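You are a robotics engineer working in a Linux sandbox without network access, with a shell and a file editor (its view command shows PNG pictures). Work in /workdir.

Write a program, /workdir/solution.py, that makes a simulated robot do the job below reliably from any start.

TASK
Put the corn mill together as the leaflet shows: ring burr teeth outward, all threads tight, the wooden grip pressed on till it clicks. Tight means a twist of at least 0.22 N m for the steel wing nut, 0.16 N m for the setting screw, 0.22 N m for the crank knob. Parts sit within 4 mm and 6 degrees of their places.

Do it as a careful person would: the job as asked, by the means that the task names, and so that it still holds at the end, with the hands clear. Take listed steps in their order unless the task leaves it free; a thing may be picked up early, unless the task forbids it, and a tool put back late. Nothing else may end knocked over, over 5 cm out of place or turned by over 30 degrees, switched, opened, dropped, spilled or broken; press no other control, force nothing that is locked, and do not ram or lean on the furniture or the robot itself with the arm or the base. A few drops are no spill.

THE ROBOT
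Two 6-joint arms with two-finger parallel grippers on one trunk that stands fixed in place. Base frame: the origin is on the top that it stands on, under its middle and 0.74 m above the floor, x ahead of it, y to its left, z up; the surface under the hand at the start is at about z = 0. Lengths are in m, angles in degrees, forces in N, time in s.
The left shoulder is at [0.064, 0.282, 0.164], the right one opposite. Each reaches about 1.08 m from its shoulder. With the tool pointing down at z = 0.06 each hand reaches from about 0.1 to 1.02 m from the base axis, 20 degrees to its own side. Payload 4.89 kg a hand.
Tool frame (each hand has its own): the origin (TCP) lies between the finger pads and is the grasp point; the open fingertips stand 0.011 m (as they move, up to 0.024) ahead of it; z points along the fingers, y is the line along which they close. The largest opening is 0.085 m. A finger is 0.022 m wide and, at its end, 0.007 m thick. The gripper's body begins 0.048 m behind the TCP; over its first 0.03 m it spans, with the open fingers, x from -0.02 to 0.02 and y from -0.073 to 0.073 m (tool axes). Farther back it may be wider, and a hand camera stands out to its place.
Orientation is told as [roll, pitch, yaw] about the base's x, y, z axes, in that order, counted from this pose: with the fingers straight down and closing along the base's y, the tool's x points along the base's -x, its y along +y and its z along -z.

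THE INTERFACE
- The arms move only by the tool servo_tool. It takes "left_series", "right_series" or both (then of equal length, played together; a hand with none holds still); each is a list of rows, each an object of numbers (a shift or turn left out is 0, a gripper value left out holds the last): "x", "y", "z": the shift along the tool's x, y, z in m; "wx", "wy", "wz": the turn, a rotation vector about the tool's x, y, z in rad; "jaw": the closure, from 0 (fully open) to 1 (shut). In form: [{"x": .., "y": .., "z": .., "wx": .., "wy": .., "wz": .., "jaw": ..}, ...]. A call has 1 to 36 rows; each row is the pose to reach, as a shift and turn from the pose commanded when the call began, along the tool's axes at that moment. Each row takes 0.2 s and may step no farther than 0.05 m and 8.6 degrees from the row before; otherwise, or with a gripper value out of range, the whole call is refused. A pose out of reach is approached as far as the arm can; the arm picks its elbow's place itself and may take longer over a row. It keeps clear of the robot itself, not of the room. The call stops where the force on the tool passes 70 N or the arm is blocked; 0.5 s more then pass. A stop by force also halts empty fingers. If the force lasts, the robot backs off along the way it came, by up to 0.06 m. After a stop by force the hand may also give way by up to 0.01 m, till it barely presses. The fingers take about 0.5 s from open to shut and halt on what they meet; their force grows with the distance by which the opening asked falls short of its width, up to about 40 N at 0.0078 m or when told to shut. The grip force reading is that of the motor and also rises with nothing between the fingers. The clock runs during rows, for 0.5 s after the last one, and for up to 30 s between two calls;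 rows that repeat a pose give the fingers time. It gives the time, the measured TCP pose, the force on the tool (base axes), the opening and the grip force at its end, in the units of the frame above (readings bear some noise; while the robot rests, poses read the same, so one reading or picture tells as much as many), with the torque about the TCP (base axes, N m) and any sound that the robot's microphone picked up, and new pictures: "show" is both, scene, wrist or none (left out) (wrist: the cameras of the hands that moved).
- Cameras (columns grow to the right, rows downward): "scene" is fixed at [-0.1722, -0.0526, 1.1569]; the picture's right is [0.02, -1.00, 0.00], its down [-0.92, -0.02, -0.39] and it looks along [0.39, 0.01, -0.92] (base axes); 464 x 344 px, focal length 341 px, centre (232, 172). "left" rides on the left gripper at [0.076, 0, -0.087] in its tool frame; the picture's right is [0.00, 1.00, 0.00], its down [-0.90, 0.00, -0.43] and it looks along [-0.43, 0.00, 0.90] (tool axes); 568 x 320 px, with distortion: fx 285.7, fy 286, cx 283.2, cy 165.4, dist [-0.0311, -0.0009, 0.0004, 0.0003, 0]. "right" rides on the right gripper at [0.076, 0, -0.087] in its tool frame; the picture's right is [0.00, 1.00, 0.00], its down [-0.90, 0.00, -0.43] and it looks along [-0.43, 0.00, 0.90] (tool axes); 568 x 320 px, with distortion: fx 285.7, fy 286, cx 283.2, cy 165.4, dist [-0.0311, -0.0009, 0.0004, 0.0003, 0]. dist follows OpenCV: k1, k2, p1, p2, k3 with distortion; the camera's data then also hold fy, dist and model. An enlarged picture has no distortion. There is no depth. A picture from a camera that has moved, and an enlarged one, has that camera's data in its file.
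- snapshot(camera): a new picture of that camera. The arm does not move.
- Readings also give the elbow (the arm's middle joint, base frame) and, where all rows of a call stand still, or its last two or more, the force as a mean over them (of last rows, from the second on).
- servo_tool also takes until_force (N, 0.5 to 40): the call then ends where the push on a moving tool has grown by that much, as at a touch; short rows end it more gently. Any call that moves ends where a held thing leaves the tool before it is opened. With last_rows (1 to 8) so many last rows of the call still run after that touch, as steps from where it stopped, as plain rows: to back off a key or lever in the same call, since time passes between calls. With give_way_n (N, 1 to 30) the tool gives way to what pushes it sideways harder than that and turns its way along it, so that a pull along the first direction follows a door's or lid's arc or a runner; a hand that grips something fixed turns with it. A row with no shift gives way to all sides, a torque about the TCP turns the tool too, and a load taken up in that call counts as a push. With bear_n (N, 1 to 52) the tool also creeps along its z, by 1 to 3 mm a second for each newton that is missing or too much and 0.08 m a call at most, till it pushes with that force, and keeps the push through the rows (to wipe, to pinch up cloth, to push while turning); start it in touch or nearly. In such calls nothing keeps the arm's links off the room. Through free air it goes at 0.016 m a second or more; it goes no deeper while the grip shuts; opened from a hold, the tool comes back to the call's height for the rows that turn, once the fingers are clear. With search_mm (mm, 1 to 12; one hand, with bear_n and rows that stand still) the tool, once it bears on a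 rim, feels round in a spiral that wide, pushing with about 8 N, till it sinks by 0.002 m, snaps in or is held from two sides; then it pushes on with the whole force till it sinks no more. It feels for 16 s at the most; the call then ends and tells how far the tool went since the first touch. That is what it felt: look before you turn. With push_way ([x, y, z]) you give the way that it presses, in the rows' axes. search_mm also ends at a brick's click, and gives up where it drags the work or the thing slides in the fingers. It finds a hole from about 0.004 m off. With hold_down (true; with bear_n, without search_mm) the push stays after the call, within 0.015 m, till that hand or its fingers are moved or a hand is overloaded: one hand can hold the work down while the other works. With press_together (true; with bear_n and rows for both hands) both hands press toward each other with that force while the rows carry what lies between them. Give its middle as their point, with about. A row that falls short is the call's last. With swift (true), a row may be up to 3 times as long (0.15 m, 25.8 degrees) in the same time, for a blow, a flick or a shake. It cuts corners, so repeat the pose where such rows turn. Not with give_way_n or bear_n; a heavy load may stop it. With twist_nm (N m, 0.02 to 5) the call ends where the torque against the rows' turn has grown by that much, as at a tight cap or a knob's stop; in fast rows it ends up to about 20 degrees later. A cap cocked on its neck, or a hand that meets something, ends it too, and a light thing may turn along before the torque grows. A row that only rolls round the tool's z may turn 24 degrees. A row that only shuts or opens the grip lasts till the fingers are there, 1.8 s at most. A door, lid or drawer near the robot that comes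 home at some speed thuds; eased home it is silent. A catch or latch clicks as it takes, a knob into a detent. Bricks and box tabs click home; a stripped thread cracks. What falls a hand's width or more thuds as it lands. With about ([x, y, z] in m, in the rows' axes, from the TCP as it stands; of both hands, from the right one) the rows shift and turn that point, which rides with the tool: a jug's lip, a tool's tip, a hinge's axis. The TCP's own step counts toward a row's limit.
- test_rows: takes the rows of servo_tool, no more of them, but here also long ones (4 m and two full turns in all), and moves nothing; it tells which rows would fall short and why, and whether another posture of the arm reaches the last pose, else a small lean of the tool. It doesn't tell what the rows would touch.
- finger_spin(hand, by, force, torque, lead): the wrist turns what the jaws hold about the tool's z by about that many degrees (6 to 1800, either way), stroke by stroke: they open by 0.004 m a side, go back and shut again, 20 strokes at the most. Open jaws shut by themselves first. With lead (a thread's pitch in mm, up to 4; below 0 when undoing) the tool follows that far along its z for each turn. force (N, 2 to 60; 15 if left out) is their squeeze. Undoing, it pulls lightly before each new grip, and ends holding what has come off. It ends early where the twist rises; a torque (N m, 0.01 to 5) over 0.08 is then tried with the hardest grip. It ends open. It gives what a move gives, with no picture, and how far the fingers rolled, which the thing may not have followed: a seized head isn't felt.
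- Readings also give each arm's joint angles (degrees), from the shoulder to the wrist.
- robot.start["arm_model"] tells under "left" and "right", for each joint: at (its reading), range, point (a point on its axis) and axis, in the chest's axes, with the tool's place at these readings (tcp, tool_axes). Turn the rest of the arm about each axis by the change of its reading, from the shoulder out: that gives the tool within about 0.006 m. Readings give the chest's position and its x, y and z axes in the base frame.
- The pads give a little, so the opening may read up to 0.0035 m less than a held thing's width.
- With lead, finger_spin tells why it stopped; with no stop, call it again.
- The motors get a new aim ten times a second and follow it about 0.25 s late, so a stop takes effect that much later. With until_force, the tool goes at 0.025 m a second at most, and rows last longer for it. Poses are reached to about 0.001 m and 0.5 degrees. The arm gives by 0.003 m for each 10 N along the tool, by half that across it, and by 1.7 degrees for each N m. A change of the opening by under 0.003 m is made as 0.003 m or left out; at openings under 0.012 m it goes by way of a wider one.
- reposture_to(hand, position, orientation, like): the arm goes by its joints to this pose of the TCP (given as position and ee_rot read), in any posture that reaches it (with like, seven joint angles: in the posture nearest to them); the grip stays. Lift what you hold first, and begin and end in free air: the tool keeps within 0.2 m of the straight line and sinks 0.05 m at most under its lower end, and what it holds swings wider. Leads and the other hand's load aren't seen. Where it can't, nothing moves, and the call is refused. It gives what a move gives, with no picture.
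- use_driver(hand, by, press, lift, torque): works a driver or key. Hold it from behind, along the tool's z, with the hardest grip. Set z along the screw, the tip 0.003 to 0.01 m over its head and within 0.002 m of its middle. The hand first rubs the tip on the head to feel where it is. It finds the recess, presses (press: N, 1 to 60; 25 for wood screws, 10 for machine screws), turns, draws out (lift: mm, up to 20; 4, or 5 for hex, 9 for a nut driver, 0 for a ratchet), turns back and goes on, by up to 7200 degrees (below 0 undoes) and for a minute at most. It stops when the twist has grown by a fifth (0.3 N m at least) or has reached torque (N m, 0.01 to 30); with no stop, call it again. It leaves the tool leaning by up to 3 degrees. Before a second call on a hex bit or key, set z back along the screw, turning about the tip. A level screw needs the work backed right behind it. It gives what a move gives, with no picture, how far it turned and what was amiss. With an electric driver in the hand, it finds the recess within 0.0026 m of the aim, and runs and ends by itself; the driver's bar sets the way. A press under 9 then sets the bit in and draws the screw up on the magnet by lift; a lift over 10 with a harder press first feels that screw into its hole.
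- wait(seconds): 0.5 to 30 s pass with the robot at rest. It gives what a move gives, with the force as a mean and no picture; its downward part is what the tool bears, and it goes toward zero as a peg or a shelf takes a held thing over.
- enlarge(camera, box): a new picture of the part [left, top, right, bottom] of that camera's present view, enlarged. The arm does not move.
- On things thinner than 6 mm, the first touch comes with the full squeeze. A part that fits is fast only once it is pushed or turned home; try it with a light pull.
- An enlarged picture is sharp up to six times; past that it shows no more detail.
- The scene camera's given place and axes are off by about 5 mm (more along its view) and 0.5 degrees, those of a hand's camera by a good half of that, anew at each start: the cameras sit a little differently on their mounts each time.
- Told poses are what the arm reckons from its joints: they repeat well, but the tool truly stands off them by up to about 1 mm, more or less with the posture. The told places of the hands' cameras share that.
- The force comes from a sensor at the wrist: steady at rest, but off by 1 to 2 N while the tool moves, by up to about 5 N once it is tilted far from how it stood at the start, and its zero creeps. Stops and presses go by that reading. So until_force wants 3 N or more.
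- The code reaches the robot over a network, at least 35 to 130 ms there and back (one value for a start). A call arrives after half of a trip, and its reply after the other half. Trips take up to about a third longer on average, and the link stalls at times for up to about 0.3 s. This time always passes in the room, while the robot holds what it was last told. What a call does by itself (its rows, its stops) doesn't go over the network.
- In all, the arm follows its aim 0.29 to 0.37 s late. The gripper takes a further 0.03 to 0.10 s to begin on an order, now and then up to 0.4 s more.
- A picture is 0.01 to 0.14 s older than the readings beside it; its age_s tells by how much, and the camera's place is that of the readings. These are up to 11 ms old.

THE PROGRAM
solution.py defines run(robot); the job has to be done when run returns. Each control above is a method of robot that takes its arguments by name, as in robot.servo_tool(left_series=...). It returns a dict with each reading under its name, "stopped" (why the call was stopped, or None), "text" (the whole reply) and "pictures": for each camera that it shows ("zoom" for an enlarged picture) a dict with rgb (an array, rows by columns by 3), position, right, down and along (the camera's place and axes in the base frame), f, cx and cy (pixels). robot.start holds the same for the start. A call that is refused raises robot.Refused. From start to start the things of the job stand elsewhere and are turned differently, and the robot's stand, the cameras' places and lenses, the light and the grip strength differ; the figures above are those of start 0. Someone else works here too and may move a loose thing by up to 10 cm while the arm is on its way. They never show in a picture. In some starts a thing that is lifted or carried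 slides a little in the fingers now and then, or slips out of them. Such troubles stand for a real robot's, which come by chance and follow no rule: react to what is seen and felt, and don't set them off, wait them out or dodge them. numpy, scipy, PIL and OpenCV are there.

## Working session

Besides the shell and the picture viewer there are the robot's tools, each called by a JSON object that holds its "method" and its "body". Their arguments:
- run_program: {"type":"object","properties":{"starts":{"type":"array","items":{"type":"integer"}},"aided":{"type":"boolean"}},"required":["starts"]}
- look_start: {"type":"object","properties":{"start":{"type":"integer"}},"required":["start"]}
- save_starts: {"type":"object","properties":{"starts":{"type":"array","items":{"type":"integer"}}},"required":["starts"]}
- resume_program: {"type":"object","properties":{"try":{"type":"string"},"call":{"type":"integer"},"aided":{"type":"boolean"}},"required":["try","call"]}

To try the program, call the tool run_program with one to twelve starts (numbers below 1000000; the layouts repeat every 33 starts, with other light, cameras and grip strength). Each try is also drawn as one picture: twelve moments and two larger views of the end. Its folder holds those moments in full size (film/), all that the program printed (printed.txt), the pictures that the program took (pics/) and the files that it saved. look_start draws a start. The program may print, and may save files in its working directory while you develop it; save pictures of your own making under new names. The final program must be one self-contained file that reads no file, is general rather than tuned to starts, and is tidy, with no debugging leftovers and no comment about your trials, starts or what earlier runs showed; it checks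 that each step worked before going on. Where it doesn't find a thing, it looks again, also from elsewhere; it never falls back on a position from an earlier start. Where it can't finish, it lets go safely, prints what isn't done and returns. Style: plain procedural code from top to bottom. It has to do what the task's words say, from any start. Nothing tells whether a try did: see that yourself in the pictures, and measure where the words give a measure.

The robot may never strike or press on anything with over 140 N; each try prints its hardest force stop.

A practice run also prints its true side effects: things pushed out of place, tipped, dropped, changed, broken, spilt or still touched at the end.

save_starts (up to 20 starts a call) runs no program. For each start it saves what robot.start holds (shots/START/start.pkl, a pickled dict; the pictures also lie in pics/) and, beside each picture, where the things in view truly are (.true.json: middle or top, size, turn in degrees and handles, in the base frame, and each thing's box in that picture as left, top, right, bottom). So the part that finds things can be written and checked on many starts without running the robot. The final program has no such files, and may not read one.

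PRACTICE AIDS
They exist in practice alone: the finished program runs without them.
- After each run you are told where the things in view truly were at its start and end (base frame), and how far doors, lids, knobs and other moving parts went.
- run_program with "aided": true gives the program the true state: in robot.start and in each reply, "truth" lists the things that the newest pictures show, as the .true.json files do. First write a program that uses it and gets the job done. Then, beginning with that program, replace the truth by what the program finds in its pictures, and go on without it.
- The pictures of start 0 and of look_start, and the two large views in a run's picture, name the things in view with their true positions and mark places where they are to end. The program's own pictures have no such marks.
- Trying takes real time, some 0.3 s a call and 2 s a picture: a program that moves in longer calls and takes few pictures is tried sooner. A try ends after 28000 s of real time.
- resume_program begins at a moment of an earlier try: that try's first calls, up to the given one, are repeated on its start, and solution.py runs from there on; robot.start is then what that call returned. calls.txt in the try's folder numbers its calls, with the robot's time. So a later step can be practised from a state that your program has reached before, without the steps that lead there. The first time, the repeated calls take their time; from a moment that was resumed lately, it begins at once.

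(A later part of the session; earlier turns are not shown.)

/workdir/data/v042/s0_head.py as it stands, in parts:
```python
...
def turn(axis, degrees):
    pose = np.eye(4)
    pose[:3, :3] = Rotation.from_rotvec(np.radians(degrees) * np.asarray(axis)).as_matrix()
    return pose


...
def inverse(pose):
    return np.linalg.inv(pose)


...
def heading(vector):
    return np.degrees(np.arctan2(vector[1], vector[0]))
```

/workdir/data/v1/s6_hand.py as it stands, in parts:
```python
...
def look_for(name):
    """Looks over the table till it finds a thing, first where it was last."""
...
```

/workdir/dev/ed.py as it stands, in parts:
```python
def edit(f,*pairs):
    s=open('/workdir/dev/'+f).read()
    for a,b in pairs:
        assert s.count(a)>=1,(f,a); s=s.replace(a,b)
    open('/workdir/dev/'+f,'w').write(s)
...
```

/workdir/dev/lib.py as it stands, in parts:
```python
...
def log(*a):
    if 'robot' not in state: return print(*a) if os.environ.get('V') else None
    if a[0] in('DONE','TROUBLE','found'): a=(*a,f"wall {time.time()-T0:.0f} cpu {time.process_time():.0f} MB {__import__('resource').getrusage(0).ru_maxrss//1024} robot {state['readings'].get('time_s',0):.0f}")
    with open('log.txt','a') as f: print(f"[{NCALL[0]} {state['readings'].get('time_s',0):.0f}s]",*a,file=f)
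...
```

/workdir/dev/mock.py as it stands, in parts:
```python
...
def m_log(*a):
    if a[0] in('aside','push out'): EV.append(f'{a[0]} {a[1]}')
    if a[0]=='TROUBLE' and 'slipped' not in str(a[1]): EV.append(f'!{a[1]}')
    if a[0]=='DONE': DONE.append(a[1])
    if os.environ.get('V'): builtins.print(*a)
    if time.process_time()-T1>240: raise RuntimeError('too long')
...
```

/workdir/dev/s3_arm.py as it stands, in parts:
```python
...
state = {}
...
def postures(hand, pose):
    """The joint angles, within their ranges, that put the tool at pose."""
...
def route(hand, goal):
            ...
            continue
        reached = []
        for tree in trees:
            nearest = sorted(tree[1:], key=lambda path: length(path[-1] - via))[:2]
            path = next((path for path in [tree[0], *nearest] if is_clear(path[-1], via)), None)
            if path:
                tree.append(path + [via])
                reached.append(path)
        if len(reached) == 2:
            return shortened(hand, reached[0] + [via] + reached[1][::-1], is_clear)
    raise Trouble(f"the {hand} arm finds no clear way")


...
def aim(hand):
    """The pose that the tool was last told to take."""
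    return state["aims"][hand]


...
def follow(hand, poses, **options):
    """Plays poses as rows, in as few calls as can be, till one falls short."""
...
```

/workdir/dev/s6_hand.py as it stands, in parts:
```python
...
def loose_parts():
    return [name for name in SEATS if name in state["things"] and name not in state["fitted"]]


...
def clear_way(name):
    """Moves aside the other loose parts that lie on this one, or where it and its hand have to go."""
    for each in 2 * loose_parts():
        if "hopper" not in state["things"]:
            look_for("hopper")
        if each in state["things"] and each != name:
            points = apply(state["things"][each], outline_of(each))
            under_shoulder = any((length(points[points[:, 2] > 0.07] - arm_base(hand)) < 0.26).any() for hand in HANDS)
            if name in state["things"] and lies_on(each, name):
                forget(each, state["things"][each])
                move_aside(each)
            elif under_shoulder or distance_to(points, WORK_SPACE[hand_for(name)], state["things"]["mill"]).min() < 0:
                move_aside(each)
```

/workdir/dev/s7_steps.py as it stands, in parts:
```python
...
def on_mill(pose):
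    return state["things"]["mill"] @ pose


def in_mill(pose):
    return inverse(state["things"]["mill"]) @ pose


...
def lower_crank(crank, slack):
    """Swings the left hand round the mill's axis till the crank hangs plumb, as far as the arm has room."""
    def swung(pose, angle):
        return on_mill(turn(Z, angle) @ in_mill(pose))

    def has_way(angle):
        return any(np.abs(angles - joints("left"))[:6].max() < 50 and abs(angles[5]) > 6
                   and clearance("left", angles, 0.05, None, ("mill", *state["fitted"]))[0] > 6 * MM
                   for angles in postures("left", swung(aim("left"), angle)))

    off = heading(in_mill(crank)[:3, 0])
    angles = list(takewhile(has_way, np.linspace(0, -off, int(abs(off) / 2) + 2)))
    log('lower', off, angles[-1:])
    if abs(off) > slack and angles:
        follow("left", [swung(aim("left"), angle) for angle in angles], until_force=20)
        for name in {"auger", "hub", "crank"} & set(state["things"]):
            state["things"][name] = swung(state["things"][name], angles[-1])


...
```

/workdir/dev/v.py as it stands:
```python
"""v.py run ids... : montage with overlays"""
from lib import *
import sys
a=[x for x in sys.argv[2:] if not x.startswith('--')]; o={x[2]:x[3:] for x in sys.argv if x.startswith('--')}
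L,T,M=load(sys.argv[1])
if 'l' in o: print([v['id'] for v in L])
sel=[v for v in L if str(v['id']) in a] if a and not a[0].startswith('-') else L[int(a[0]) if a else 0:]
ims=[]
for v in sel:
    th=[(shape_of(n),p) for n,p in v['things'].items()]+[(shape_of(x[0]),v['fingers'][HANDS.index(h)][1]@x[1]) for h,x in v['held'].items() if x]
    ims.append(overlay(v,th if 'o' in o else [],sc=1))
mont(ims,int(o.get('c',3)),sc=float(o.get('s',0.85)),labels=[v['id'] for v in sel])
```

```bash
cd /workdir/dev; cat > e1.py <<'E'
from ed import edit, swap
edit('s6_hand.py',
('''    for each in 2 * loose_parts():
        if "hopper" not in state["things"]:
            look_for("hopper")
''','''    if "hopper" not in state["things"]:
        look_for("hopper")
    for each in 2 * loose_parts():
'''))
edit('s7_steps.py',
('None, ("mill", *state["fitted"]))[0] > 6 * MM','None, (*HANDS, "mill", *state["fitted"]))[0] > 6 * MM'),
('''        follow("left", [swung(aim("left"), angle) for angle in angles], until_force=20)
        for name in {"auger", "hub", "crank"} & set(state["things"]):
            state["things"][name] = swung(state["things"][name], angles[-1])
''','''        follow("left", [swung(angle) for angle in angles], until_force=20)
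        for name in {"auger", "hub", "crank"} & set(state["things"]):
            state["things"][name] = aim("left") @ inverse(before) @ state["things"][name]
'''),
('''    def swung(pose, angle):
        return on_mill(turn(Z, angle) @ in_mill(pose))
''','''    def swung(angle):
        return on_mill(turn(Z, angle) @ in_mill(before))
'''),
('postures("left", swung(aim("left"), angle)))','postures("left", swung(angle)))'),
('''    off = heading(in_mill(crank)[:3, 0])
''','''    before, off = aim("left"), heading(in_mill(crank)[:3, 0])
'''))
edit('mock.py',("    if a[0]=='DONE'","    if a[0]=='lower' and abs(a[1])>25: EV.append(f'lower {a[1]:.0f} {np.round(a[2])}')\n    if a[0]=='turning' and a[2]>0: EV.append(f'{a[1]} sl{a[2]}')\n    if a[0]=='route' and a[1]>100: EV.append(f'rrt{a[1]}')\n    if a[0]=='DONE'"))
edit('s3_arm.py',('''        if len(reached) == 2:
''','''        if len(reached) == 2:
            log('route', attempt) if attempt > 100 else 0
'''))
E
python e1.py; (OMP_NUM_THREADS=1 timeout 560 python mock.py 0 8 > /tmp/mockA.txt 2>&1 &  OMP_NUM_THREADS=1 timeout 560 python mock.py 100 107 0.008 > /tmp/mockB.txt 2>&1; wait); cat /tmp/mockA.txt /tmp/mockB.txt | cut -c1-400
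```

```text
0 OK [ 0.35 -0.07] 57s aside yoke; rrt103; nut 2 sl7; aside grip; aside hopper
1 OK [0.34 0.1 ] 52s aside screw; aside nut 2; aside hopper; rrt106; rrt404
2 OK [ 0.32 -0.06] 45s nut 2 sl1; aside hopper; aside grip; rrt107
3 OK [ 0.31 -0.08] 52s aside auger x2; nut 2 sl9; aside screw; aside hopper
4 OK [ 0.37 -0.01] 44s aside auger; aside knob; aside hopper
5 OK [0.36 0.06] 47s aside nut 2; nut 1 sl4; nut 2 sl2; screw sl5; aside hopper
6 OK [ 0.34 -0.05] 51s aside auger; aside hub; rrt131; nut 2 sl2; aside knob; aside hopper; aside crank
7 OK [0.35 0.08] 52s aside hopper; aside auger; nut 1 sl4; nut 2 sl2; screw sl5; rrt110
100 OK [0.36 0.01] 41s aside screw; rrt103; nut 1 sl4; nut 2 sl3; screw sl1; aside knob; aside hopper
101 OK [ 0.37 -0.05] 39s aside yoke; aside hopper
102 OK [0.32 0.01] 38s aside hopper; lower 90 [-63.]; knob sl1; lower 27 [-27.]
103 OK [ 0.33 -0.08] 39s nut 2 sl15; aside hopper
104 OK [0.36 0.03] 51s nut 1 sl5; aside hopper; nut 2 sl4; screw sl7; aside knob; aside grip; drop knob 90
105 OK [0.35 0.11] 90s aside yoke; aside ring; drop hub 180; aside hub; drop hub 0; drop hub 147; aside hub; drop nut 1 0; drop nut 2 nan; aside nut 2; aside screw; rrt104; drop screw 90; aside screw; rrt103; drop screw 90; aside hopper; aside crank; drop knob 180; aside knob
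106 OK [ 0.37 -0.13] 59s nut 2 sl5; rrt118; rrt163; aside grip; aside hopper; knob sl2; drop grip 90; aside grip; drop grip 90
```

```bash
cd /workdir; cat solution.py
```

```text
import sys; sys.path.insert(0,'/workdir/dev')
from lib import run
```

{"method": "run_program", "body": {"starts": [28,61,30,63,25,95,88,89,101,115,104,109], "aided": true}}

```text
start 28: the program ran to its end; ended at 1925 s after 888 calls; force stops 0; side effects: none; picture: runs/043_start28/film.png
truly, at the start (base frame, m): ring burr middle [0.108, -0.28, 0.005], turned -43.0 degrees; mill auger middle [0.493, -0.381, 0.02], turned 10.0 degrees; hub burr middle [0.252, -0.488, 0.015], turned -151.0 degrees; mill yoke middle [0.336, -0.323, 0.01], turned 34.0 degrees; corn mill crank middle [0.352, 0.038, 0.03], turned -68.0 degrees; corn hopper middle [0.494, -0.01, 0.045], turned 176.0 degrees; setting screw middle [0.233, -0.624, 0.009], turned -21.0 degrees; crank knob middle [0.502, -0.123, 0.01], turned -167.0 degrees; crank grip middle [0.414, 0.187, 0.015], turned 103.0 degrees
truly, at the end (base frame, m): ring burr middle [0.332, -0.176, 0.134], turned -176.0 degrees; mill auger middle [0.328, -0.111, 0.134], turned -176.0 degrees; hub burr middle [0.333, -0.198, 0.134], turned 4.0 degrees; mill yoke middle [0.335, -0.231, 0.134], turned -1.0 degrees; corn mill crank middle [0.323, -0.018, 0.087], turned -177.0 degrees; corn hopper middle [0.328, -0.115, 0.214], turned -150.0 degrees; steel wing nut middle [0.398, -0.234, 0.135], turned -176.0 degrees; setting screw middle [0.335, -0.237, 0.134], turned 4.0 degrees; crank knob middle [0.325, -0.023, 0.136], turned 4.0 degrees; crank grip middle [0.324, 0.002, 0.039], turned 4.0 degrees

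start 61: the program ran to its end; ended at 1914 s after 869 calls; force stops 0; side effects: none; picture: runs/043_start61/film.png
truly, at the start (base frame, m): ring burr middle [0.108, -0.28, 0.005], turned -43.0 degrees; mill auger middle [0.493, -0.381, 0.02], turned 10.0 degrees; mill yoke middle [0.336, -0.323, 0.01], turned 34.0 degrees; corn mill crank middle [0.352, 0.038, 0.03], turned -68.0 degrees; corn hopper middle [0.494, -0.01, 0.045], turned 176.0 degrees; steel wing nut middle [0.159, -0.122, 0.009], turned -79.0 degrees; crank knob middle [0.502, -0.123, 0.01], turned -167.0 degrees; crank grip middle [0.414, 0.187, 0.015], turned 103.0 degrees; screw block middle [0.376, -0.549, 0.018], turned -86.0 degrees
truly, at the end (base frame, m): ring burr middle [0.332, -0.176, 0.134], turned -176.0 degrees; mill auger middle [0.328, -0.111, 0.134], turned -176.0 degrees; hub burr middle [0.333, -0.198, 0.134], turned 4.0 degrees; mill yoke middle [0.336, -0.231, 0.134], turned -32.0 degrees; corn mill crank middle [0.323, -0.018, 0.087], turned -176.0 degrees; corn hopper middle [0.328, -0.115, 0.214], turned -149.0 degrees; setting screw middle [0.336, -0.237, 0.134], turned 4.0 degrees; crank knob middle [0.325, -0.023, 0.136], turned 4.0 degrees; crank grip middle [0.323, 0.002, 0.039], turned 4.0 degrees

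start 30: the program ran to its end; ended at 1854 s after 820 calls; force stops 0; side effects: none; picture: runs/043_start30/film.png
truly, at the start (base frame, m): ring burr middle [0.145, -0.076, 0.005], turned -51.0 degrees; mill auger middle [0.453, -0.211, 0.02], turned 15.0 degrees; hub burr middle [0.171, -0.284, 0.015], turned -87.0 degrees; mill yoke middle [0.279, -0.125, 0.01], turned -9.0 degrees; corn mill crank middle [0.583, 0.069, 0.03], turned -137.0 degrees; corn hopper middle [0.474, 0.355, 0.045], turned -16.0 degrees; setting screw middle [0.27, -0.321, 0.009], turned -6.0 degrees; crank knob middle [0.216, 0.191, 0.01], turned 63.0 degrees; crank grip middle [0.206, 0.253, 0.015], turned 6.0 degrees; leaflet middle [0.633, -0.229, 0.133], turned -97.0 degrees
truly, at the end (base frame, m): ring burr middle [0.354, 0.026, 0.134], turned 177.0 degrees; mill auger middle [0.358, 0.091, 0.134], turned 177.0 degrees; hub burr middle [0.353, 0.004, 0.134], turned -3.0 degrees; mill yoke middle [0.351, -0.028, 0.134], turned 31.0 degrees; corn mill crank middle [0.365, 0.185, 0.087], turned 177.0 degrees; corn hopper middle [0.357, 0.088, 0.214], turned 115.0 degrees; setting screw middle [0.351, -0.034, 0.134], turned -3.0 degrees; crank knob middle [0.363, 0.179, 0.131], turned -3.0 degrees; crank grip middle [0.368, 0.204, 0.039], turned -3.0 degrees

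start 63: the program ran to its end; ended at 2360 s after 1154 calls; force stops 0; side effects: none; picture: runs/043_start63/film.png
truly, at the start (base frame, m): ring burr middle [0.145, -0.076, 0.005], turned -51.0 degrees; mill auger middle [0.453, -0.211, 0.02], turned 15.0 degrees; hub burr middle [0.171, -0.284, 0.015], turned -87.0 degrees; mill yoke middle [0.279, -0.125, 0.01], turned -9.0 degrees; corn mill crank middle [0.583, 0.069, 0.03], turned -137.0 degrees; corn hopper middle [0.474, 0.355, 0.045], turned -16.0 degrees; steel wing nut middle [0.225, -0.183, 0.009], turned -87.0 degrees; setting screw middle [0.27, -0.321, 0.009], turned -6.0 degrees; crank knob middle [0.216, 0.191, 0.01], turned 63.0 degrees; crank grip middle [0.206, 0.253, 0.015], turned 6.0 degrees; leaflet middle [0.633, -0.229, 0.133], turned -97.0 degrees; screw block middle [0.353, -0.35, 0.018], turned -93.0 degrees
truly, at the end (base frame, m): ring burr middle [0.354, 0.026, 0.134], turned 177.0 degrees; mill auger middle [0.358, 0.091, 0.134], turned 177.0 degrees; hub burr middle [0.353, 0.005, 0.134], turned 177.0 degrees; mill yoke middle [0.351, -0.028, 0.134], turned 95.0 degrees; corn mill crank middle [0.365, 0.185, 0.087], turned 177.0 degrees; corn hopper middle [0.357, 0.088, 0.214], turned 123.0 degrees; crank knob middle [0.363, 0.179, 0.131], turned -3.0 degrees; crank grip middle [0.367, 0.204, 0.039], turned 176.0 degrees

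start 25: the program ran to its end; ended at 1868 s after 827 calls; force stops 0; side effects: none; picture: runs/043_start25/film.png
truly, at the start (base frame, m): ring burr middle [0.537, -0.025, 0.005], turned 41.0 degrees; mill auger middle [0.465, -0.33, 0.02], turned 15.0 degrees; hub burr middle [0.224, -0.426, 0.015], turned -10.0 degrees; mill yoke middle [0.231, -0.266, 0.01], turned -87.0 degrees; corn mill crank middle [0.212, 0.316, 0.03], turned 4.0 degrees; corn hopper middle [0.478, 0.164, 0.045], turned 169.0 degrees; steel wing nut middle [0.217, -0.03, 0.009], turned 75.0 degrees; steel wing nut middle [0.116, -0.021, 0.009], turned 107.0 degrees; setting screw middle [0.321, -0.548, 0.009], turned 73.0 degrees; crank knob middle [0.184, 0.098, 0.01], turned -116.0 degrees; crank grip middle [0.541, 0.353, 0.015], turned 94.0 degrees; leaflet middle [0.651, -0.4, 0.133], turned -94.0 degrees; screw block middle [0.348, -0.467, 0.018], turned -94.0 degrees
truly, at the end (base frame, m): ring burr middle [0.352, -0.091, 0.134], turned 176.0 degrees; mill auger middle [0.356, -0.026, 0.134], turned 176.0 degrees; hub burr middle [0.35, -0.113, 0.134], turned 176.0 degrees; mill yoke middle [0.349, -0.146, 0.134], turned 64.0 degrees; corn mill crank middle [0.363, 0.068, 0.087], turned 176.0 degrees; corn hopper middle [0.356, -0.029, 0.214], turned -165.0 degrees; steel wing nut middle [0.286, -0.149, 0.135], turned -4.0 degrees; steel wing nut middle [0.41, -0.157, 0.135], turned 176.0 degrees; setting screw middle [0.349, -0.151, 0.134], turned -4.0 degrees; crank knob middle [0.36, 0.062, 0.132], turned 176.0 degrees; crank grip middle [0.366, 0.087, 0.039], turned -4.0 degrees

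start 95: the program ran to its end; ended at 2176 s after 988 calls; force stops 0; side effects: none; picture: runs/043_start95/film.png
truly, at the start (base frame, m): ring burr middle [0.311, -0.155, 0.005], turned -18.0 degrees; mill auger middle [0.425, -0.303, 0.02], turned -5.0 degrees; hub burr middle [0.114, -0.103, 0.015], turned -41.0 degrees; mill yoke middle [0.332, -0.322, 0.01], turned -24.0 degrees; corn mill crank middle [0.189, 0.37, 0.03], turned 175.0 degrees; corn hopper middle [0.342, 0.119, 0.045], turned 91.0 degrees; steel wing nut middle [0.469, -0.035, 0.009], turned -155.0 degrees; setting screw middle [0.354, -0.574, 0.009], turned 54.0 degrees; crank knob middle [0.483, -0.112, 0.01], turned -101.0 degrees; crank grip middle [0.251, 0.276, 0.015], turned -103.0 degrees; leaflet middle [0.64, -0.32, 0.133], turned -93.0 degrees; screw block middle [0.336, -0.46, 0.018], turned -88.0 degrees
truly, at the end (base frame, m): ring burr middle [0.306, -0.085, 0.134], turned 2.0 degrees; mill auger middle [0.304, -0.02, 0.134], turned -178.0 degrees; hub burr middle [0.306, -0.107, 0.134], turned -178.0 degrees; mill yoke middle [0.308, -0.14, 0.134], turned -80.0 degrees; corn mill crank middle [0.303, 0.074, 0.087], turned -179.0 degrees; corn hopper middle [0.305, -0.023, 0.214], turned 152.0 degrees; steel wing nut middle [0.37, -0.146, 0.135], turned -178.0 degrees; setting screw middle [0.308, -0.146, 0.134], turned -178.0 degrees; crank knob middle [0.305, 0.068, 0.133], turned 2.0 degrees; crank grip middle [0.304, 0.094, 0.039], turned -178.0 degrees

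start 88: the program ran to its end; ended at 1926 s after 866 calls; force stops 0; side effects: none; picture: runs/043_start88/film.png
truly, at the start (base frame, m): ring burr middle [0.541, -0.024, 0.005], turned -177.0 degrees; mill auger middle [0.48, -0.286, 0.02], turned 15.0 degrees; hub burr middle [0.249, -0.447, 0.015], turned 8.0 degrees; mill yoke middle [0.438, -0.131, 0.01], turned 107.0 degrees; corn mill crank middle [0.346, 0.205, 0.03], turned -9.0 degrees; corn hopper middle [0.395, 0.412, 0.045], turned 3.0 degrees; steel wing nut middle [0.243, -0.242, 0.009], turned 7.0 degrees; steel wing nut middle [0.489, 0.053, 0.009], turned -28.0 degrees; setting screw middle [0.319, -0.27, 0.009], turned -30.0 degrees; crank knob middle [0.551, 0.14, 0.01], turned -121.0 degrees; crank grip middle [0.242, 0.39, 0.015], turned 49.0 degrees; leaflet middle [0.658, -0.325, 0.133], turned -85.0 degrees; screw block middle [0.374, -0.434, 0.018], turned -89.0 degrees
truly, at the end (base frame, m): ring burr middle [0.35, -0.059, 0.134], turned 1.0 degrees; mill auger middle [0.349, 0.006, 0.134], turned -179.0 degrees; hub burr middle [0.35, -0.081, 0.134], turned -179.0 degrees; mill yoke middle [0.352, -0.114, 0.134], turned 107.0 degrees; corn mill crank middle [0.35, 0.1, 0.087], turned -180.0 degrees; corn hopper middle [0.349, 0.003, 0.214], turned 79.0 degrees; steel wing nut middle [0.289, -0.122, 0.135], turned 1.0 degrees; steel wing nut middle [0.413, -0.121, 0.135], turned 1.0 degrees; setting screw middle [0.352, -0.12, 0.134], turned 1.0 degrees; crank knob middle [0.346, 0.094, 0.136], turned -179.0 degrees; crank grip middle [0.352, 0.119, 0.039], turned 1.0 degrees

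start 89: the program ran to its end; ended at 1913 s after 850 calls; force stops 0; side effects: none; picture: runs/043_start89/film.png
truly, at the start (base frame, m): ring burr middle [0.196, -0.174, 0.005], turned 24.0 degrees; mill auger middle [0.391, -0.334, 0.02], turned 4.0 degrees; hub burr middle [0.186, -0.37, 0.015], turned -5.0 degrees; mill yoke middle [0.552, -0.612, 0.01], turned -132.0 degrees; corn mill crank middle [0.306, 0.062, 0.03], turned -94.0 degrees; corn hopper middle [0.512, 0.207, 0.045], turned 151.0 degrees; steel wing nut middle [0.427, 0.027, 0.009], turned 28.0 degrees; steel wing nut middle [0.2, 0.073, 0.009], turned -56.0 degrees; setting screw middle [0.562, -0.382, 0.009], turned 11.0 degrees; crank knob middle [0.541, -0.115, 0.01], turned -56.0 degrees; crank grip middle [0.188, 0.25, 0.015], turned -40.0 degrees; screw block middle [0.393, -0.51, 0.018], turned -88.0 degrees; leaflet middle [0.712, -0.278, 0.133], turned -82.0 degrees
truly, at the end (base frame, m): ring burr middle [0.358, -0.136, 0.134], turned 2.0 degrees; mill auger middle [0.355, -0.07, 0.134], turned -177.0 degrees; hub burr middle [0.358, -0.158, 0.134], turned -178.0 degrees; mill yoke middle [0.361, -0.19, 0.134], turned -9.0 degrees; corn mill crank middle [0.352, 0.023, 0.087], turned -178.0 degrees; corn hopper middle [0.355, -0.074, 0.214], turned -179.0 degrees; steel wing nut middle [0.422, -0.195, 0.135], turned 2.0 degrees; setting screw middle [0.361, -0.196, 0.134], turned 2.0 degrees; crank knob middle [0.351, 0.017, 0.131], turned -178.0 degrees; crank grip middle [0.353, 0.043, 0.039], turned 2.0 degrees

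start 101: the program ran to its end; ended at 1848 s after 826 calls; force stops 0; side effects: none; picture: runs/043_start101/film.png
truly, at the start (base frame, m): ring burr middle [0.494, 0.026, 0.005], turned -23.0 degrees; mill auger middle [0.459, -0.174, 0.02], turned -11.0 degrees; hub burr middle [0.29, -0.263, 0.015], turned 178.0 degrees; mill yoke middle [0.222, -0.08, 0.01], turned 176.0 degrees; corn mill crank middle [0.146, 0.075, 0.03], turned 174.0 degrees; corn hopper middle [0.305, 0.235, 0.045], turned 109.0 degrees; steel wing nut middle [0.336, -0.149, 0.009], turned 117.0 degrees; steel wing nut middle [0.322, -0.056, 0.009], turned 44.0 degrees; setting screw middle [0.189, -0.331, 0.009], turned -64.0 degrees; crank knob middle [0.253, 0.439, 0.01], turned 37.0 degrees; crank grip middle [0.433, 0.326, 0.015], turned 65.0 degrees; leaflet middle [0.68, -0.284, 0.133], turned -89.0 degrees
truly, at the end (base frame, m): ring burr middle [0.372, 0.006, 0.134], turned 175.0 degrees; mill auger middle [0.378, 0.071, 0.134], turned 175.0 degrees; hub burr middle [0.37, -0.015, 0.134], turned 175.0 degrees; mill yoke middle [0.367, -0.048, 0.134], turned 27.0 degrees; corn mill crank middle [0.387, 0.164, 0.087], turned 175.0 degrees; corn hopper middle [0.378, 0.069, 0.214], turned 134.0 degrees; steel wing nut middle [0.428, -0.061, 0.135], turned -5.0 degrees; steel wing nut middle [0.305, -0.05, 0.135], turned 175.0 degrees; setting screw middle [0.367, -0.054, 0.134], turned -5.0 degrees; crank knob middle [0.386, 0.158, 0.138], turned -5.0 degrees; crank grip middle [0.39, 0.184, 0.039], turned -5.0 degrees

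start 115: the program ran to its end; ended at 2225 s after 970 calls; force stops 0; side effects: none; picture: runs/043_start115/film.png
truly, at the start (base frame, m): ring burr middle [0.144, 0.137, 0.005], turned 144.0 degrees; mill auger middle [0.495, -0.143, 0.02], turned 18.0 degrees; hub burr middle [0.136, -0.257, 0.015], turned -33.0 degrees; mill yoke middle [0.209, -0.105, 0.01], turned 135.0 degrees; corn mill crank middle [0.508, 0.166, 0.03], turned 75.0 degrees; corn hopper middle [0.456, 0.353, 0.045], turned -132.0 degrees; setting screw middle [0.453, 0.003, 0.009], turned -16.0 degrees; crank knob middle [0.324, 0.24, 0.01], turned -3.0 degrees; crank grip middle [0.209, 0.4, 0.015], turned 37.0 degrees; leaflet middle [0.669, -0.174, 0.133], turned -84.0 degrees
truly, at the end (base frame, m): ring burr middle [0.34, -0.033, 0.005], turned 12.0 degrees; mill auger middle [0.328, 0.133, 0.134], turned 6.0 degrees; hub burr middle [0.338, 0.046, 0.134], turned 6.0 degrees; mill yoke middle [0.342, 0.014, 0.134], turned 172.0 degrees; corn mill crank middle [0.34, 0.229, 0.094], turned -174.0 degrees; corn hopper middle [0.562, 0.36, 0.045], turned -43.0 degrees; setting screw middle [0.342, 0.008, 0.134], turned 6.0 degrees; crank knob middle [0.46, 0.241, 0.01], turned 140.0 degrees; crank grip middle [0.209, 0.4, 0.015], turned 37.0 degrees

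start 104: the program ran to its end; ended at 1849 s after 813 calls; force stops 0; side effects: none; picture: runs/043_start104/film.png
truly, at the start (base frame, m): ring burr middle [0.196, -0.111, 0.005], turned 151.0 degrees; mill auger middle [0.431, -0.22, 0.02], turned 7.0 degrees; hub burr middle [0.171, -0.299, 0.015], turned -45.0 degrees; mill yoke middle [0.338, -0.426, 0.01], turned -81.0 degrees; corn mill crank middle [0.48, 0.119, 0.03], turned 115.0 degrees; corn hopper middle [0.351, 0.276, 0.045], turned -99.0 degrees; steel wing nut middle [0.52, -0.026, 0.009], turned 179.0 degrees; steel wing nut middle [0.322, -0.03, 0.009], turned -134.0 degrees; setting screw middle [0.352, -0.153, 0.009], turned -89.0 degrees; crank knob middle [0.233, 0.234, 0.01], turned -47.0 degrees; crank grip middle [0.397, 0.462, 0.015], turned 87.0 degrees; leaflet middle [0.665, -0.254, 0.133], turned -89.0 degrees
truly, at the end (base frame, m): ring burr middle [0.334, 0.026, 0.134], turned 179.0 degrees; mill auger middle [0.335, 0.091, 0.134], turned 179.0 degrees; hub burr middle [0.333, 0.004, 0.134], turned -1.0 degrees; mill yoke middle [0.333, -0.029, 0.134], turned 59.0 degrees; corn mill crank middle [0.339, 0.185, 0.087], turned 179.0 degrees; corn hopper middle [0.336, 0.088, 0.214], turned -73.0 degrees; steel wing nut middle [0.271, -0.035, 0.135], turned -1.0 degrees; steel wing nut middle [0.395, -0.037, 0.135], turned 179.0 degrees; setting screw middle [0.333, -0.034, 0.134], turned -1.0 degrees; crank knob middle [0.338, 0.179, 0.137], turned -1.0 degrees; crank grip middle [0.341, 0.205, 0.039], turned -1.0 degrees

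start 109: the program ran to its end; ended at 1950 s after 858 calls; force stops 0; side effects: none; picture: runs/043_start109/film.png
truly, at the start (base frame, m): ring burr middle [0.14, 0.006, 0.005], turned 30.0 degrees; mill auger middle [0.449, -0.187, 0.02], turned -2.0 degrees; hub burr middle [0.319, -0.04, 0.015], turned 166.0 degrees; mill yoke middle [0.267, -0.189, 0.01], turned 26.0 degrees; corn mill crank middle [0.467, 0.238, 0.03], turned 153.0 degrees; corn hopper middle [0.381, 0.392, 0.045], turned 111.0 degrees; steel wing nut middle [0.531, 0.054, 0.009], turned -178.0 degrees; steel wing nut middle [0.478, 0.068, 0.009], turned -20.0 degrees; setting screw middle [0.16, -0.188, 0.009], turned -2.0 degrees; crank knob middle [0.35, 0.208, 0.01], turned -157.0 degrees; crank grip middle [0.185, 0.148, 0.015], turned -166.0 degrees
truly, at the end (base frame, m): ring burr middle [0.337, 0.039, 0.134], turned 177.0 degrees; mill auger middle [0.341, 0.104, 0.134], turned 177.0 degrees; hub burr middle [0.336, 0.017, 0.134], turned -3.0 degrees; mill yoke middle [0.335, -0.016, 0.134], turned 155.0 degrees; corn mill crank middle [0.346, 0.197, 0.087], turned 177.0 degrees; corn hopper middle [0.34, 0.1, 0.214], turned -179.0 degrees; steel wing nut middle [0.273, -0.02, 0.135], turned -3.0 degrees; steel wing nut middle [0.396, -0.026, 0.135], turned -3.0 degrees; setting screw middle [0.334, -0.022, 0.134], turned -3.0 degrees; crank knob middle [0.344, 0.191, 0.131], turned 177.0 degrees; crank grip middle [0.348, 0.217, 0.039], turned -3.0 degrees
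```

```bash
cd /workdir; for d in runs/043_start*; do echo "== $d $(grep -c DONE $d/log.txt)"; grep -E "TROUBLE|CRASH|force [3-9][0-9]|passed its|push out|blocked|crack|leant" $d/log.txt | grep -v "until_force': 25\|until_force': 40" | sed 's/ wall.*//' | cut -c1-150 | head -12; done; awk '/DONE auger/{exit} 1' runs/043_start115/log.txt | grep -v "anchor\|note" | cut -c1-170 | tail -42
```

```text
== runs/043_start101 11
== runs/043_start104 11
== runs/043_start109 11
== runs/043_start115 8
[167 377s] TROUBLE it found no way there; nothing moved
[495 1067s] TROUBLE the screw has slipped out of the fingers
[667 1486s] TROUBLE the left arm falls short of its goal
[699 1565s] TROUBLE the left arm falls short of its goal
[729 1637s] TROUBLE the left arm falls short of its goal
[759 1710s] TROUBLE the left arm falls short of its goal
[788 1779s] TROUBLE the left arm falls short of its goal
[818 1853s] TROUBLE the left arm falls short of its goal
[848 1925s] TROUBLE the left arm falls short of its goal
[899 2043s] TROUBLE the left arm falls short of its goal
[930 2119s] TROUBLE the left arm falls short of its goal
[962 2200s] TROUBLE the left arm falls short of its goal
== runs/043_start25 11
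[595 1331s] TROUBLE the knob has slipped out of the fingers
== runs/043_start28 11
== runs/043_start30 11
== runs/043_start61 11
== runs/043_start63 11
[86 197s] TROUBLE the yoke has slipped out of the fingers
[191 413s] TROUBLE the hub has slipped out of the fingers
[693 1474s] TROUBLE the hopper has slipped out of the fingers
[733 1561s] TROUBLE the crank has slipped out of the fingers
== runs/043_start88 11
== runs/043_start89 11
== runs/043_start95 11
[367 811s] TROUBLE the right arm falls short of its goal
[566 1193s] TROUBLE the screw has not stayed on
[24 50s] calibrated right 4 0.81 [0.3346 0.0733 0.1348] (-0.37 -0.53 -0.89 | 0.44 0.05 0.08)
[35 76s] calibrated left 4 0.87 [0.3354 0.0733 0.135 ] (-0.29 0.74 -2.98 | 0.12 0.07 0.01)
[35 76s] found lea 2 hop 0 yok 3 cra 1 blo 1 gri 1 hub 2 ring MISSING aug 1 scr 1 kno 3 nut 2 nut 0 wall 140 cpu 23 MB 326 robot 76
[37 96s] candidate ring 0.93 [0.1438 0.1371 0.0048]
[44 108s] made out ring 0.83 [0.144  0.1371 0.0004] up 0 -3 alt None
[44 108s] teeth [[14.7, 39.4, 9.0], [0.0, 0.0, 0.0]]
[44 108s]    truth ring [0.144, 0.137, 0.005] 144.0 0
[44 108s] aside screw left up [0. 1. 0.] to [0. 1. 0.] 388
[47 114s] close screw (0.26 -0.10 -0.44 | -0.13 0.64 -0.07) 0.8 [ 42.5  26.6   0.   96.9 116.6 103.5 117.3]
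[54 125s] closed screw left 0.0396 0.04 (-0.06 0.02 -0.26 | 0.06 -0.23 -0.05) [0.4 0.3 0.4] tool [ 0.07  0.25 -0.97]
[59 137s] set down screw [ 0.38   -0.1844  0.009 ] 0.0009 [0.3 0.4 0.4]
[65 158s] close ring (0.27 1.29 -0.02 | -0.03 0.15 0.00) 0.95 [ 64.2  17.    0.  110.3 127.2  90.2   4.1]
[72 169s] closed ring right 0.0208 0.021 (0.26 -0.26 0.09 | 0.04 -0.41 -0.04) [-0.7  0.   0.6] tool [ 0. -0. -1.]
[82 194s]    truth ring [-1.   1.  93.8] -177.0 90
[82 194s] load ring (-0.07 -0.42 -0.09 | -0.68 0.16 0.01) 0.83 at (-0.82 0.09 89.54 | -0.89 -0.49 30.01)
[88 203s]    truth ring [-1.   1.6 19.3] -173.0 90
[88 203s] load ring (-0.13 0.35 -0.29 | 0.21 0.15 0.00) 0.85 at (-0.51 0.67 14.42 | 0.36 -0.16 30.01)
[89 205s] push (-0.81 0.54 6.99 | 0.36 -0.16 30.01) [-3.  -0.5 -0.8]
[97 222s] see ring (0.64 2.47 -5.76 | -1.58 3.02 0.09) 0.52
[97 222s]    truth ring [-59.    0.7  97.9] -179.0 91
[97 222s] sits ring (1.14 2.47 -5.76 | -1.58 3.02 0.09) 3.4
[97 222s] DONE ring wall 292 cpu 35 MB 326 robot 222
[104 241s] close auger (-0.09 -0.52 -1.13 | -0.22 0.65 0.02) 0.63 [ 14.4  12.1   0.  117.6 129.7  89.3 -93.4]
[111 252s] closed auger right 0.04 0.04 (0.10 -0.09 -0.01 | 0.19 -0.26 0.09) [-0.2 -0.5  0.2] tool [ 0.  0. -1.]
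[118 266s]    truth auger [ -0.    0.  130.2] 70.0 90
[118 266s] load auger (0.17 -1.02 0.13 | -0.64 0.69 0.00) 0.59 at (0.61 -0.77 101.26 | -0.40 0.50 -0.29)
[124 272s]    truth auger [ -1.    0.7 109. ] -105.0 90
[124 272s] load auger (0.04 -0.19 0.01 | 0.03 -0.19 -0.00) 0.63 at (-0.38 -0.20 80.24 | 0.13 0.00 -0.09)
[126 285s] push (0.20 -0.14 62.55 | 0.03 0.00 -0.09) [-5.  -0.6  1.3]
[135 303s] see auger (1.21 0.38 -25.00 | 0.88 -3.43 0.49) 0.7
[135 303s]    truth auger [-1.   0.7  2.3] -83.0 87
[141 320s] push (-0.90 0.62 -0.40 | 0.04 -0.06 0.60) [-3.3 -0.2 -0.3]
[145 326s] see auger (-0.64 0.11 -89.44 | 0.07 -0.04 0.90) 0.82
[145 326s]    truth auger [ -1.    0.4 -62.1] -173.0 90
[145 326s] sits auger (-0.64 0.11 -0.04 | 0.07 -0.04 0.90) 0.1
```

```bash
cd /workdir/dev; python v.py 043_start115 87 88 96 97 --s1.0 --c2; sed -n 88,98p ../runs/043_start115/calls.txt | paste -sd'|'; cd ..; for d in runs/03[78]_start* runs/04[023]_start*; do awk -v d=${d#runs/} '/ push /{p=$6} /see ring/{s=$NF} /sits ring/{printf "%s:%s %s %s %s| ", substr(d,10), p, $7, $NF, s; exit}' $d/log.txt; done; echo; awk -F'[][ ]' '$2>=600 && $2<=700' runs/043_start115/log.txt | cut -c1-170 | grep -v "anchor" | head -50
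```

```text
88 203.2 s enlarge|89 205.1 s servo_tool|90 206.6 s servo_tool|91 209.3 s servo_tool|92 210.3 s reposture_to|93 211.7 s servo_tool|94 217.6 s servo_tool|95 222.1 s servo_tool|96 222.1 s enlarge|97 222.3 s enlarge|98 227.3 s servo_tool
33:3.09 0.62 0.2 0.89| 34:5.27 0.48 0.4 0.89| 35:4.63 1.60 1.1 0.84| 37:2.10 1.02 0.6 0.82| 39:5.45 0.18 0.9 0.88| 42:5.21 0.38 0.4 0.86| 43:4.75 0.83 0.1 0.84| 47:4.63 0.50 0.4 0.83| 48:5.03 0.37 0.4 0.85| 49:5.50 0.27 0.5 0.89| 52:6.48 0.29 0.7 0.87| 45:5.55 0.36 0.2 0.85| 66:5.78 0.63 0.4 0.89| 67:4.09 0.34 0.5 0.84| 69:4.63 0.17 0.8 0.87| 71:5.54 0.37 0.7 0.81| 73:6.27 0.60 0.4 0.88| 74:1.49 0.61 0.2 0.92| 79:5.15 1.17 0.3 0.87| 80:5.58 0.63 0.3 0.88| 81:5.85 0.08 0.9 0.88| 83:5.18 0.31 0.7 0.89| 84:6.23 0.30 0.6 0.85| 25:5.02 0.46 0.5 0.86| 28:3.28 1.11 0.3 0.9| 29:4.85 0.40 0.6 0.86| 30:5.37 0.39 0.8 0.84| 53:5.32 0.50 0.7 0.85| 55:5.10 0.30 0.5 0.86| 56:5.14 0.64 0.4 0.91| 58:4.56 0.27 1.1 0.87| 61:3.79 0.34 0.6 0.89| 62:4.19 1.32 0.4 0.87| 63:5.08 0.55 0.5 0.88| 64:2.77 0.65 0.4 0.87| 101:5.03 0.54 0.3 0.86| 104:6.03 0.48 0.5 0.86| 109:5.14 0.73 0.1 0.84| 115:6.99 -5.76 3.4 0.52| 25:4.65 0.11 1.5 0.8| 28:3.12 1.01 0.4 0.85| 30:5.37 0.29 0.9 0.84| 61:3.17 0.43 0.4 0.88| 63:5.51 0.53 0.5 0.89| 88:4.36 0.29 0.8 0.84| 89:4.91 0.63 0.2 0.9| 95:5.11 0.94 0.5 0.88| 
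[600 1340s] aside hopper left up [0.01 0.   1.  ] to [0. 0. 1.] 355
[604 1348s] close hopper (-1.52 0.14 -0.16 | -0.04 0.97 0.00) 0.92 [  -2.4   -3.6    0.   121.7  118.3   90.  -152.4]
[611 1359s] closed hopper left 0.0043 0.0038 (0.05 0.16 -0.61 | 0.21 -0.09 -0.10) [-0.2  0.1  1.8] tool [-0.01 -0.   -1.  ]
[615 1371s] set down hopper [0.5609 0.3593 0.0019] 0.0018 [0.7 0.1 1. ]
[621 1383s] close crank (-0.81 -0.56 0.07 | 0.09 -0.26 -0.01) 0.95 [ 12.6  12.5   0.  117.6 130.   90.1  87.7]
[628 1394s] closed crank left 0.0161 0.016 (-0.11 -0.14 0.64 | 0.17 -0.09 -0.20) [-0.1 -0.2  1.9] tool [ 0. -0. -1.]
[636 1414s]    truth crank [  -1.3  -45.6 -219.9] -173.0 90
[636 1414s] load crank (0.14 -0.42 1.38 | 0.07 -0.45 -0.10) 0.81 at (-2.06 0.17 -191.15 | 125.88 128.33 -0.53)
[642 1421s] see auger (-0.54 0.15 -89.98 | 0.07 -0.04 -0.28) 0.68
[642 1421s]    truth auger [ -1.    0.4 -62.1] -171.0 90
[642 1421s]    truth crank [   0.7  -45.2 -189.8] -173.0 90
[642 1421s] load crank (-0.07 0.09 0.05 | -0.02 0.09 0.08) 0.82 at (-0.71 0.18 -160.23 | -126.19 -128.24 -0.04)
[643 1426s] push (-0.10 0.21 -1.36 | -0.29 -0.05 -90.10) [-4.9 -0.7  1.6]
[643 1426s] lower 89.82427046301486 [np.float64(-61.87894187452134)]
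[648 1438s] see crank (-1.47 -0.27 -124.09 | 174.15 44.54 -0.13) 0.73
[648 1438s]    truth crank [ -41.2  -21.9 -154.1] -174.0 90
[648 1438s] sits crank (0.06 1.62 -1.59 | -0.28 0.06 -90.85) 0.3
[648 1438s] DONE crank wall 1562 cpu 122 MB 326 robot 1438
[654 1460s] close knob (0.60 -0.68 -0.08 | -0.06 0.04 -0.62) 0.67 [ 14.9  23.4   0.  101.4 124.6  89.8 165.2]
[661 1470s] closed knob left 0.0324 0.0325 (-0.50 -0.10 -0.04 | -0.22 0.07 -0.27) [0.6 0.4 0.8] tool [-0.  0. -1.]
[665 1480s]   call 665 servo_tool {} ["left hand out of reach, approached as far as the arm can: row 12 (row 12: the arm would meet the robot's body; short by 0.004 m and
[666 1483s]   call 666 servo_tool {} ["left hand out of reach, approached as far as the arm can: row 3 (row 3: the arm would meet the robot's body; short by 0.002 m and 3
[667 1485s]   call 667 servo_tool {} ["left hand out of reach, approached as far as the arm can: row 3 (row 3: the arm would meet the robot's body; short by 0.003 m and 3
[667 1486s] TROUBLE the left arm falls short of its goal wall 1602 cpu 126 MB 326 robot 1486
[671 1506s] set down knob [0.463  0.2381 0.0003] 0.0003 [ 0.5 -0.1  1.1]
[676 1515s] candidate knob 0.72 [0.4635 0.2359 0.0101]
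[683 1529s] made out knob 0.54 [ 0.4629  0.2381 -0.0003] up 0 -56 alt (0.27, 172)
[683 1529s]    truth knob [0.46, 0.24, 0.01] 140.0 0
[686 1539s] close knob (-0.00 0.01 -0.09 | -0.05 -0.05 -0.04) 0.68 [  7.1   3.6   0.  127.6 131.3  90.   -2.6]
[693 1550s] closed knob left 0.0324 0.0325 (0.19 -0.30 -0.15 | 0.01 0.11 -0.12) [ 0.6 -0.6  0.6] tool [ 0. -0. -1.]
[697 1559s]   call 697 servo_tool {} ["left hand out of reach, approached as far as the arm can: row 16 (row 16: the arm would meet the robot's body; short by 0.007 m and
[698 1563s]   call 698 servo_tool {} ["left hand out of reach, approached as far as the arm can: row 2 (row 2: the arm would meet the robot's body; short by 0.004 m and 3
[699 1564s]   call 699 servo_tool {} ["left hand out of reach, approached as far as the arm can: row 2 (row 2: the arm would meet the robot's body; short by 0.005 m and 4
[699 1565s] TROUBLE the left arm falls short of its goal wall 1683 cpu 142 MB 326 robot 1565
```

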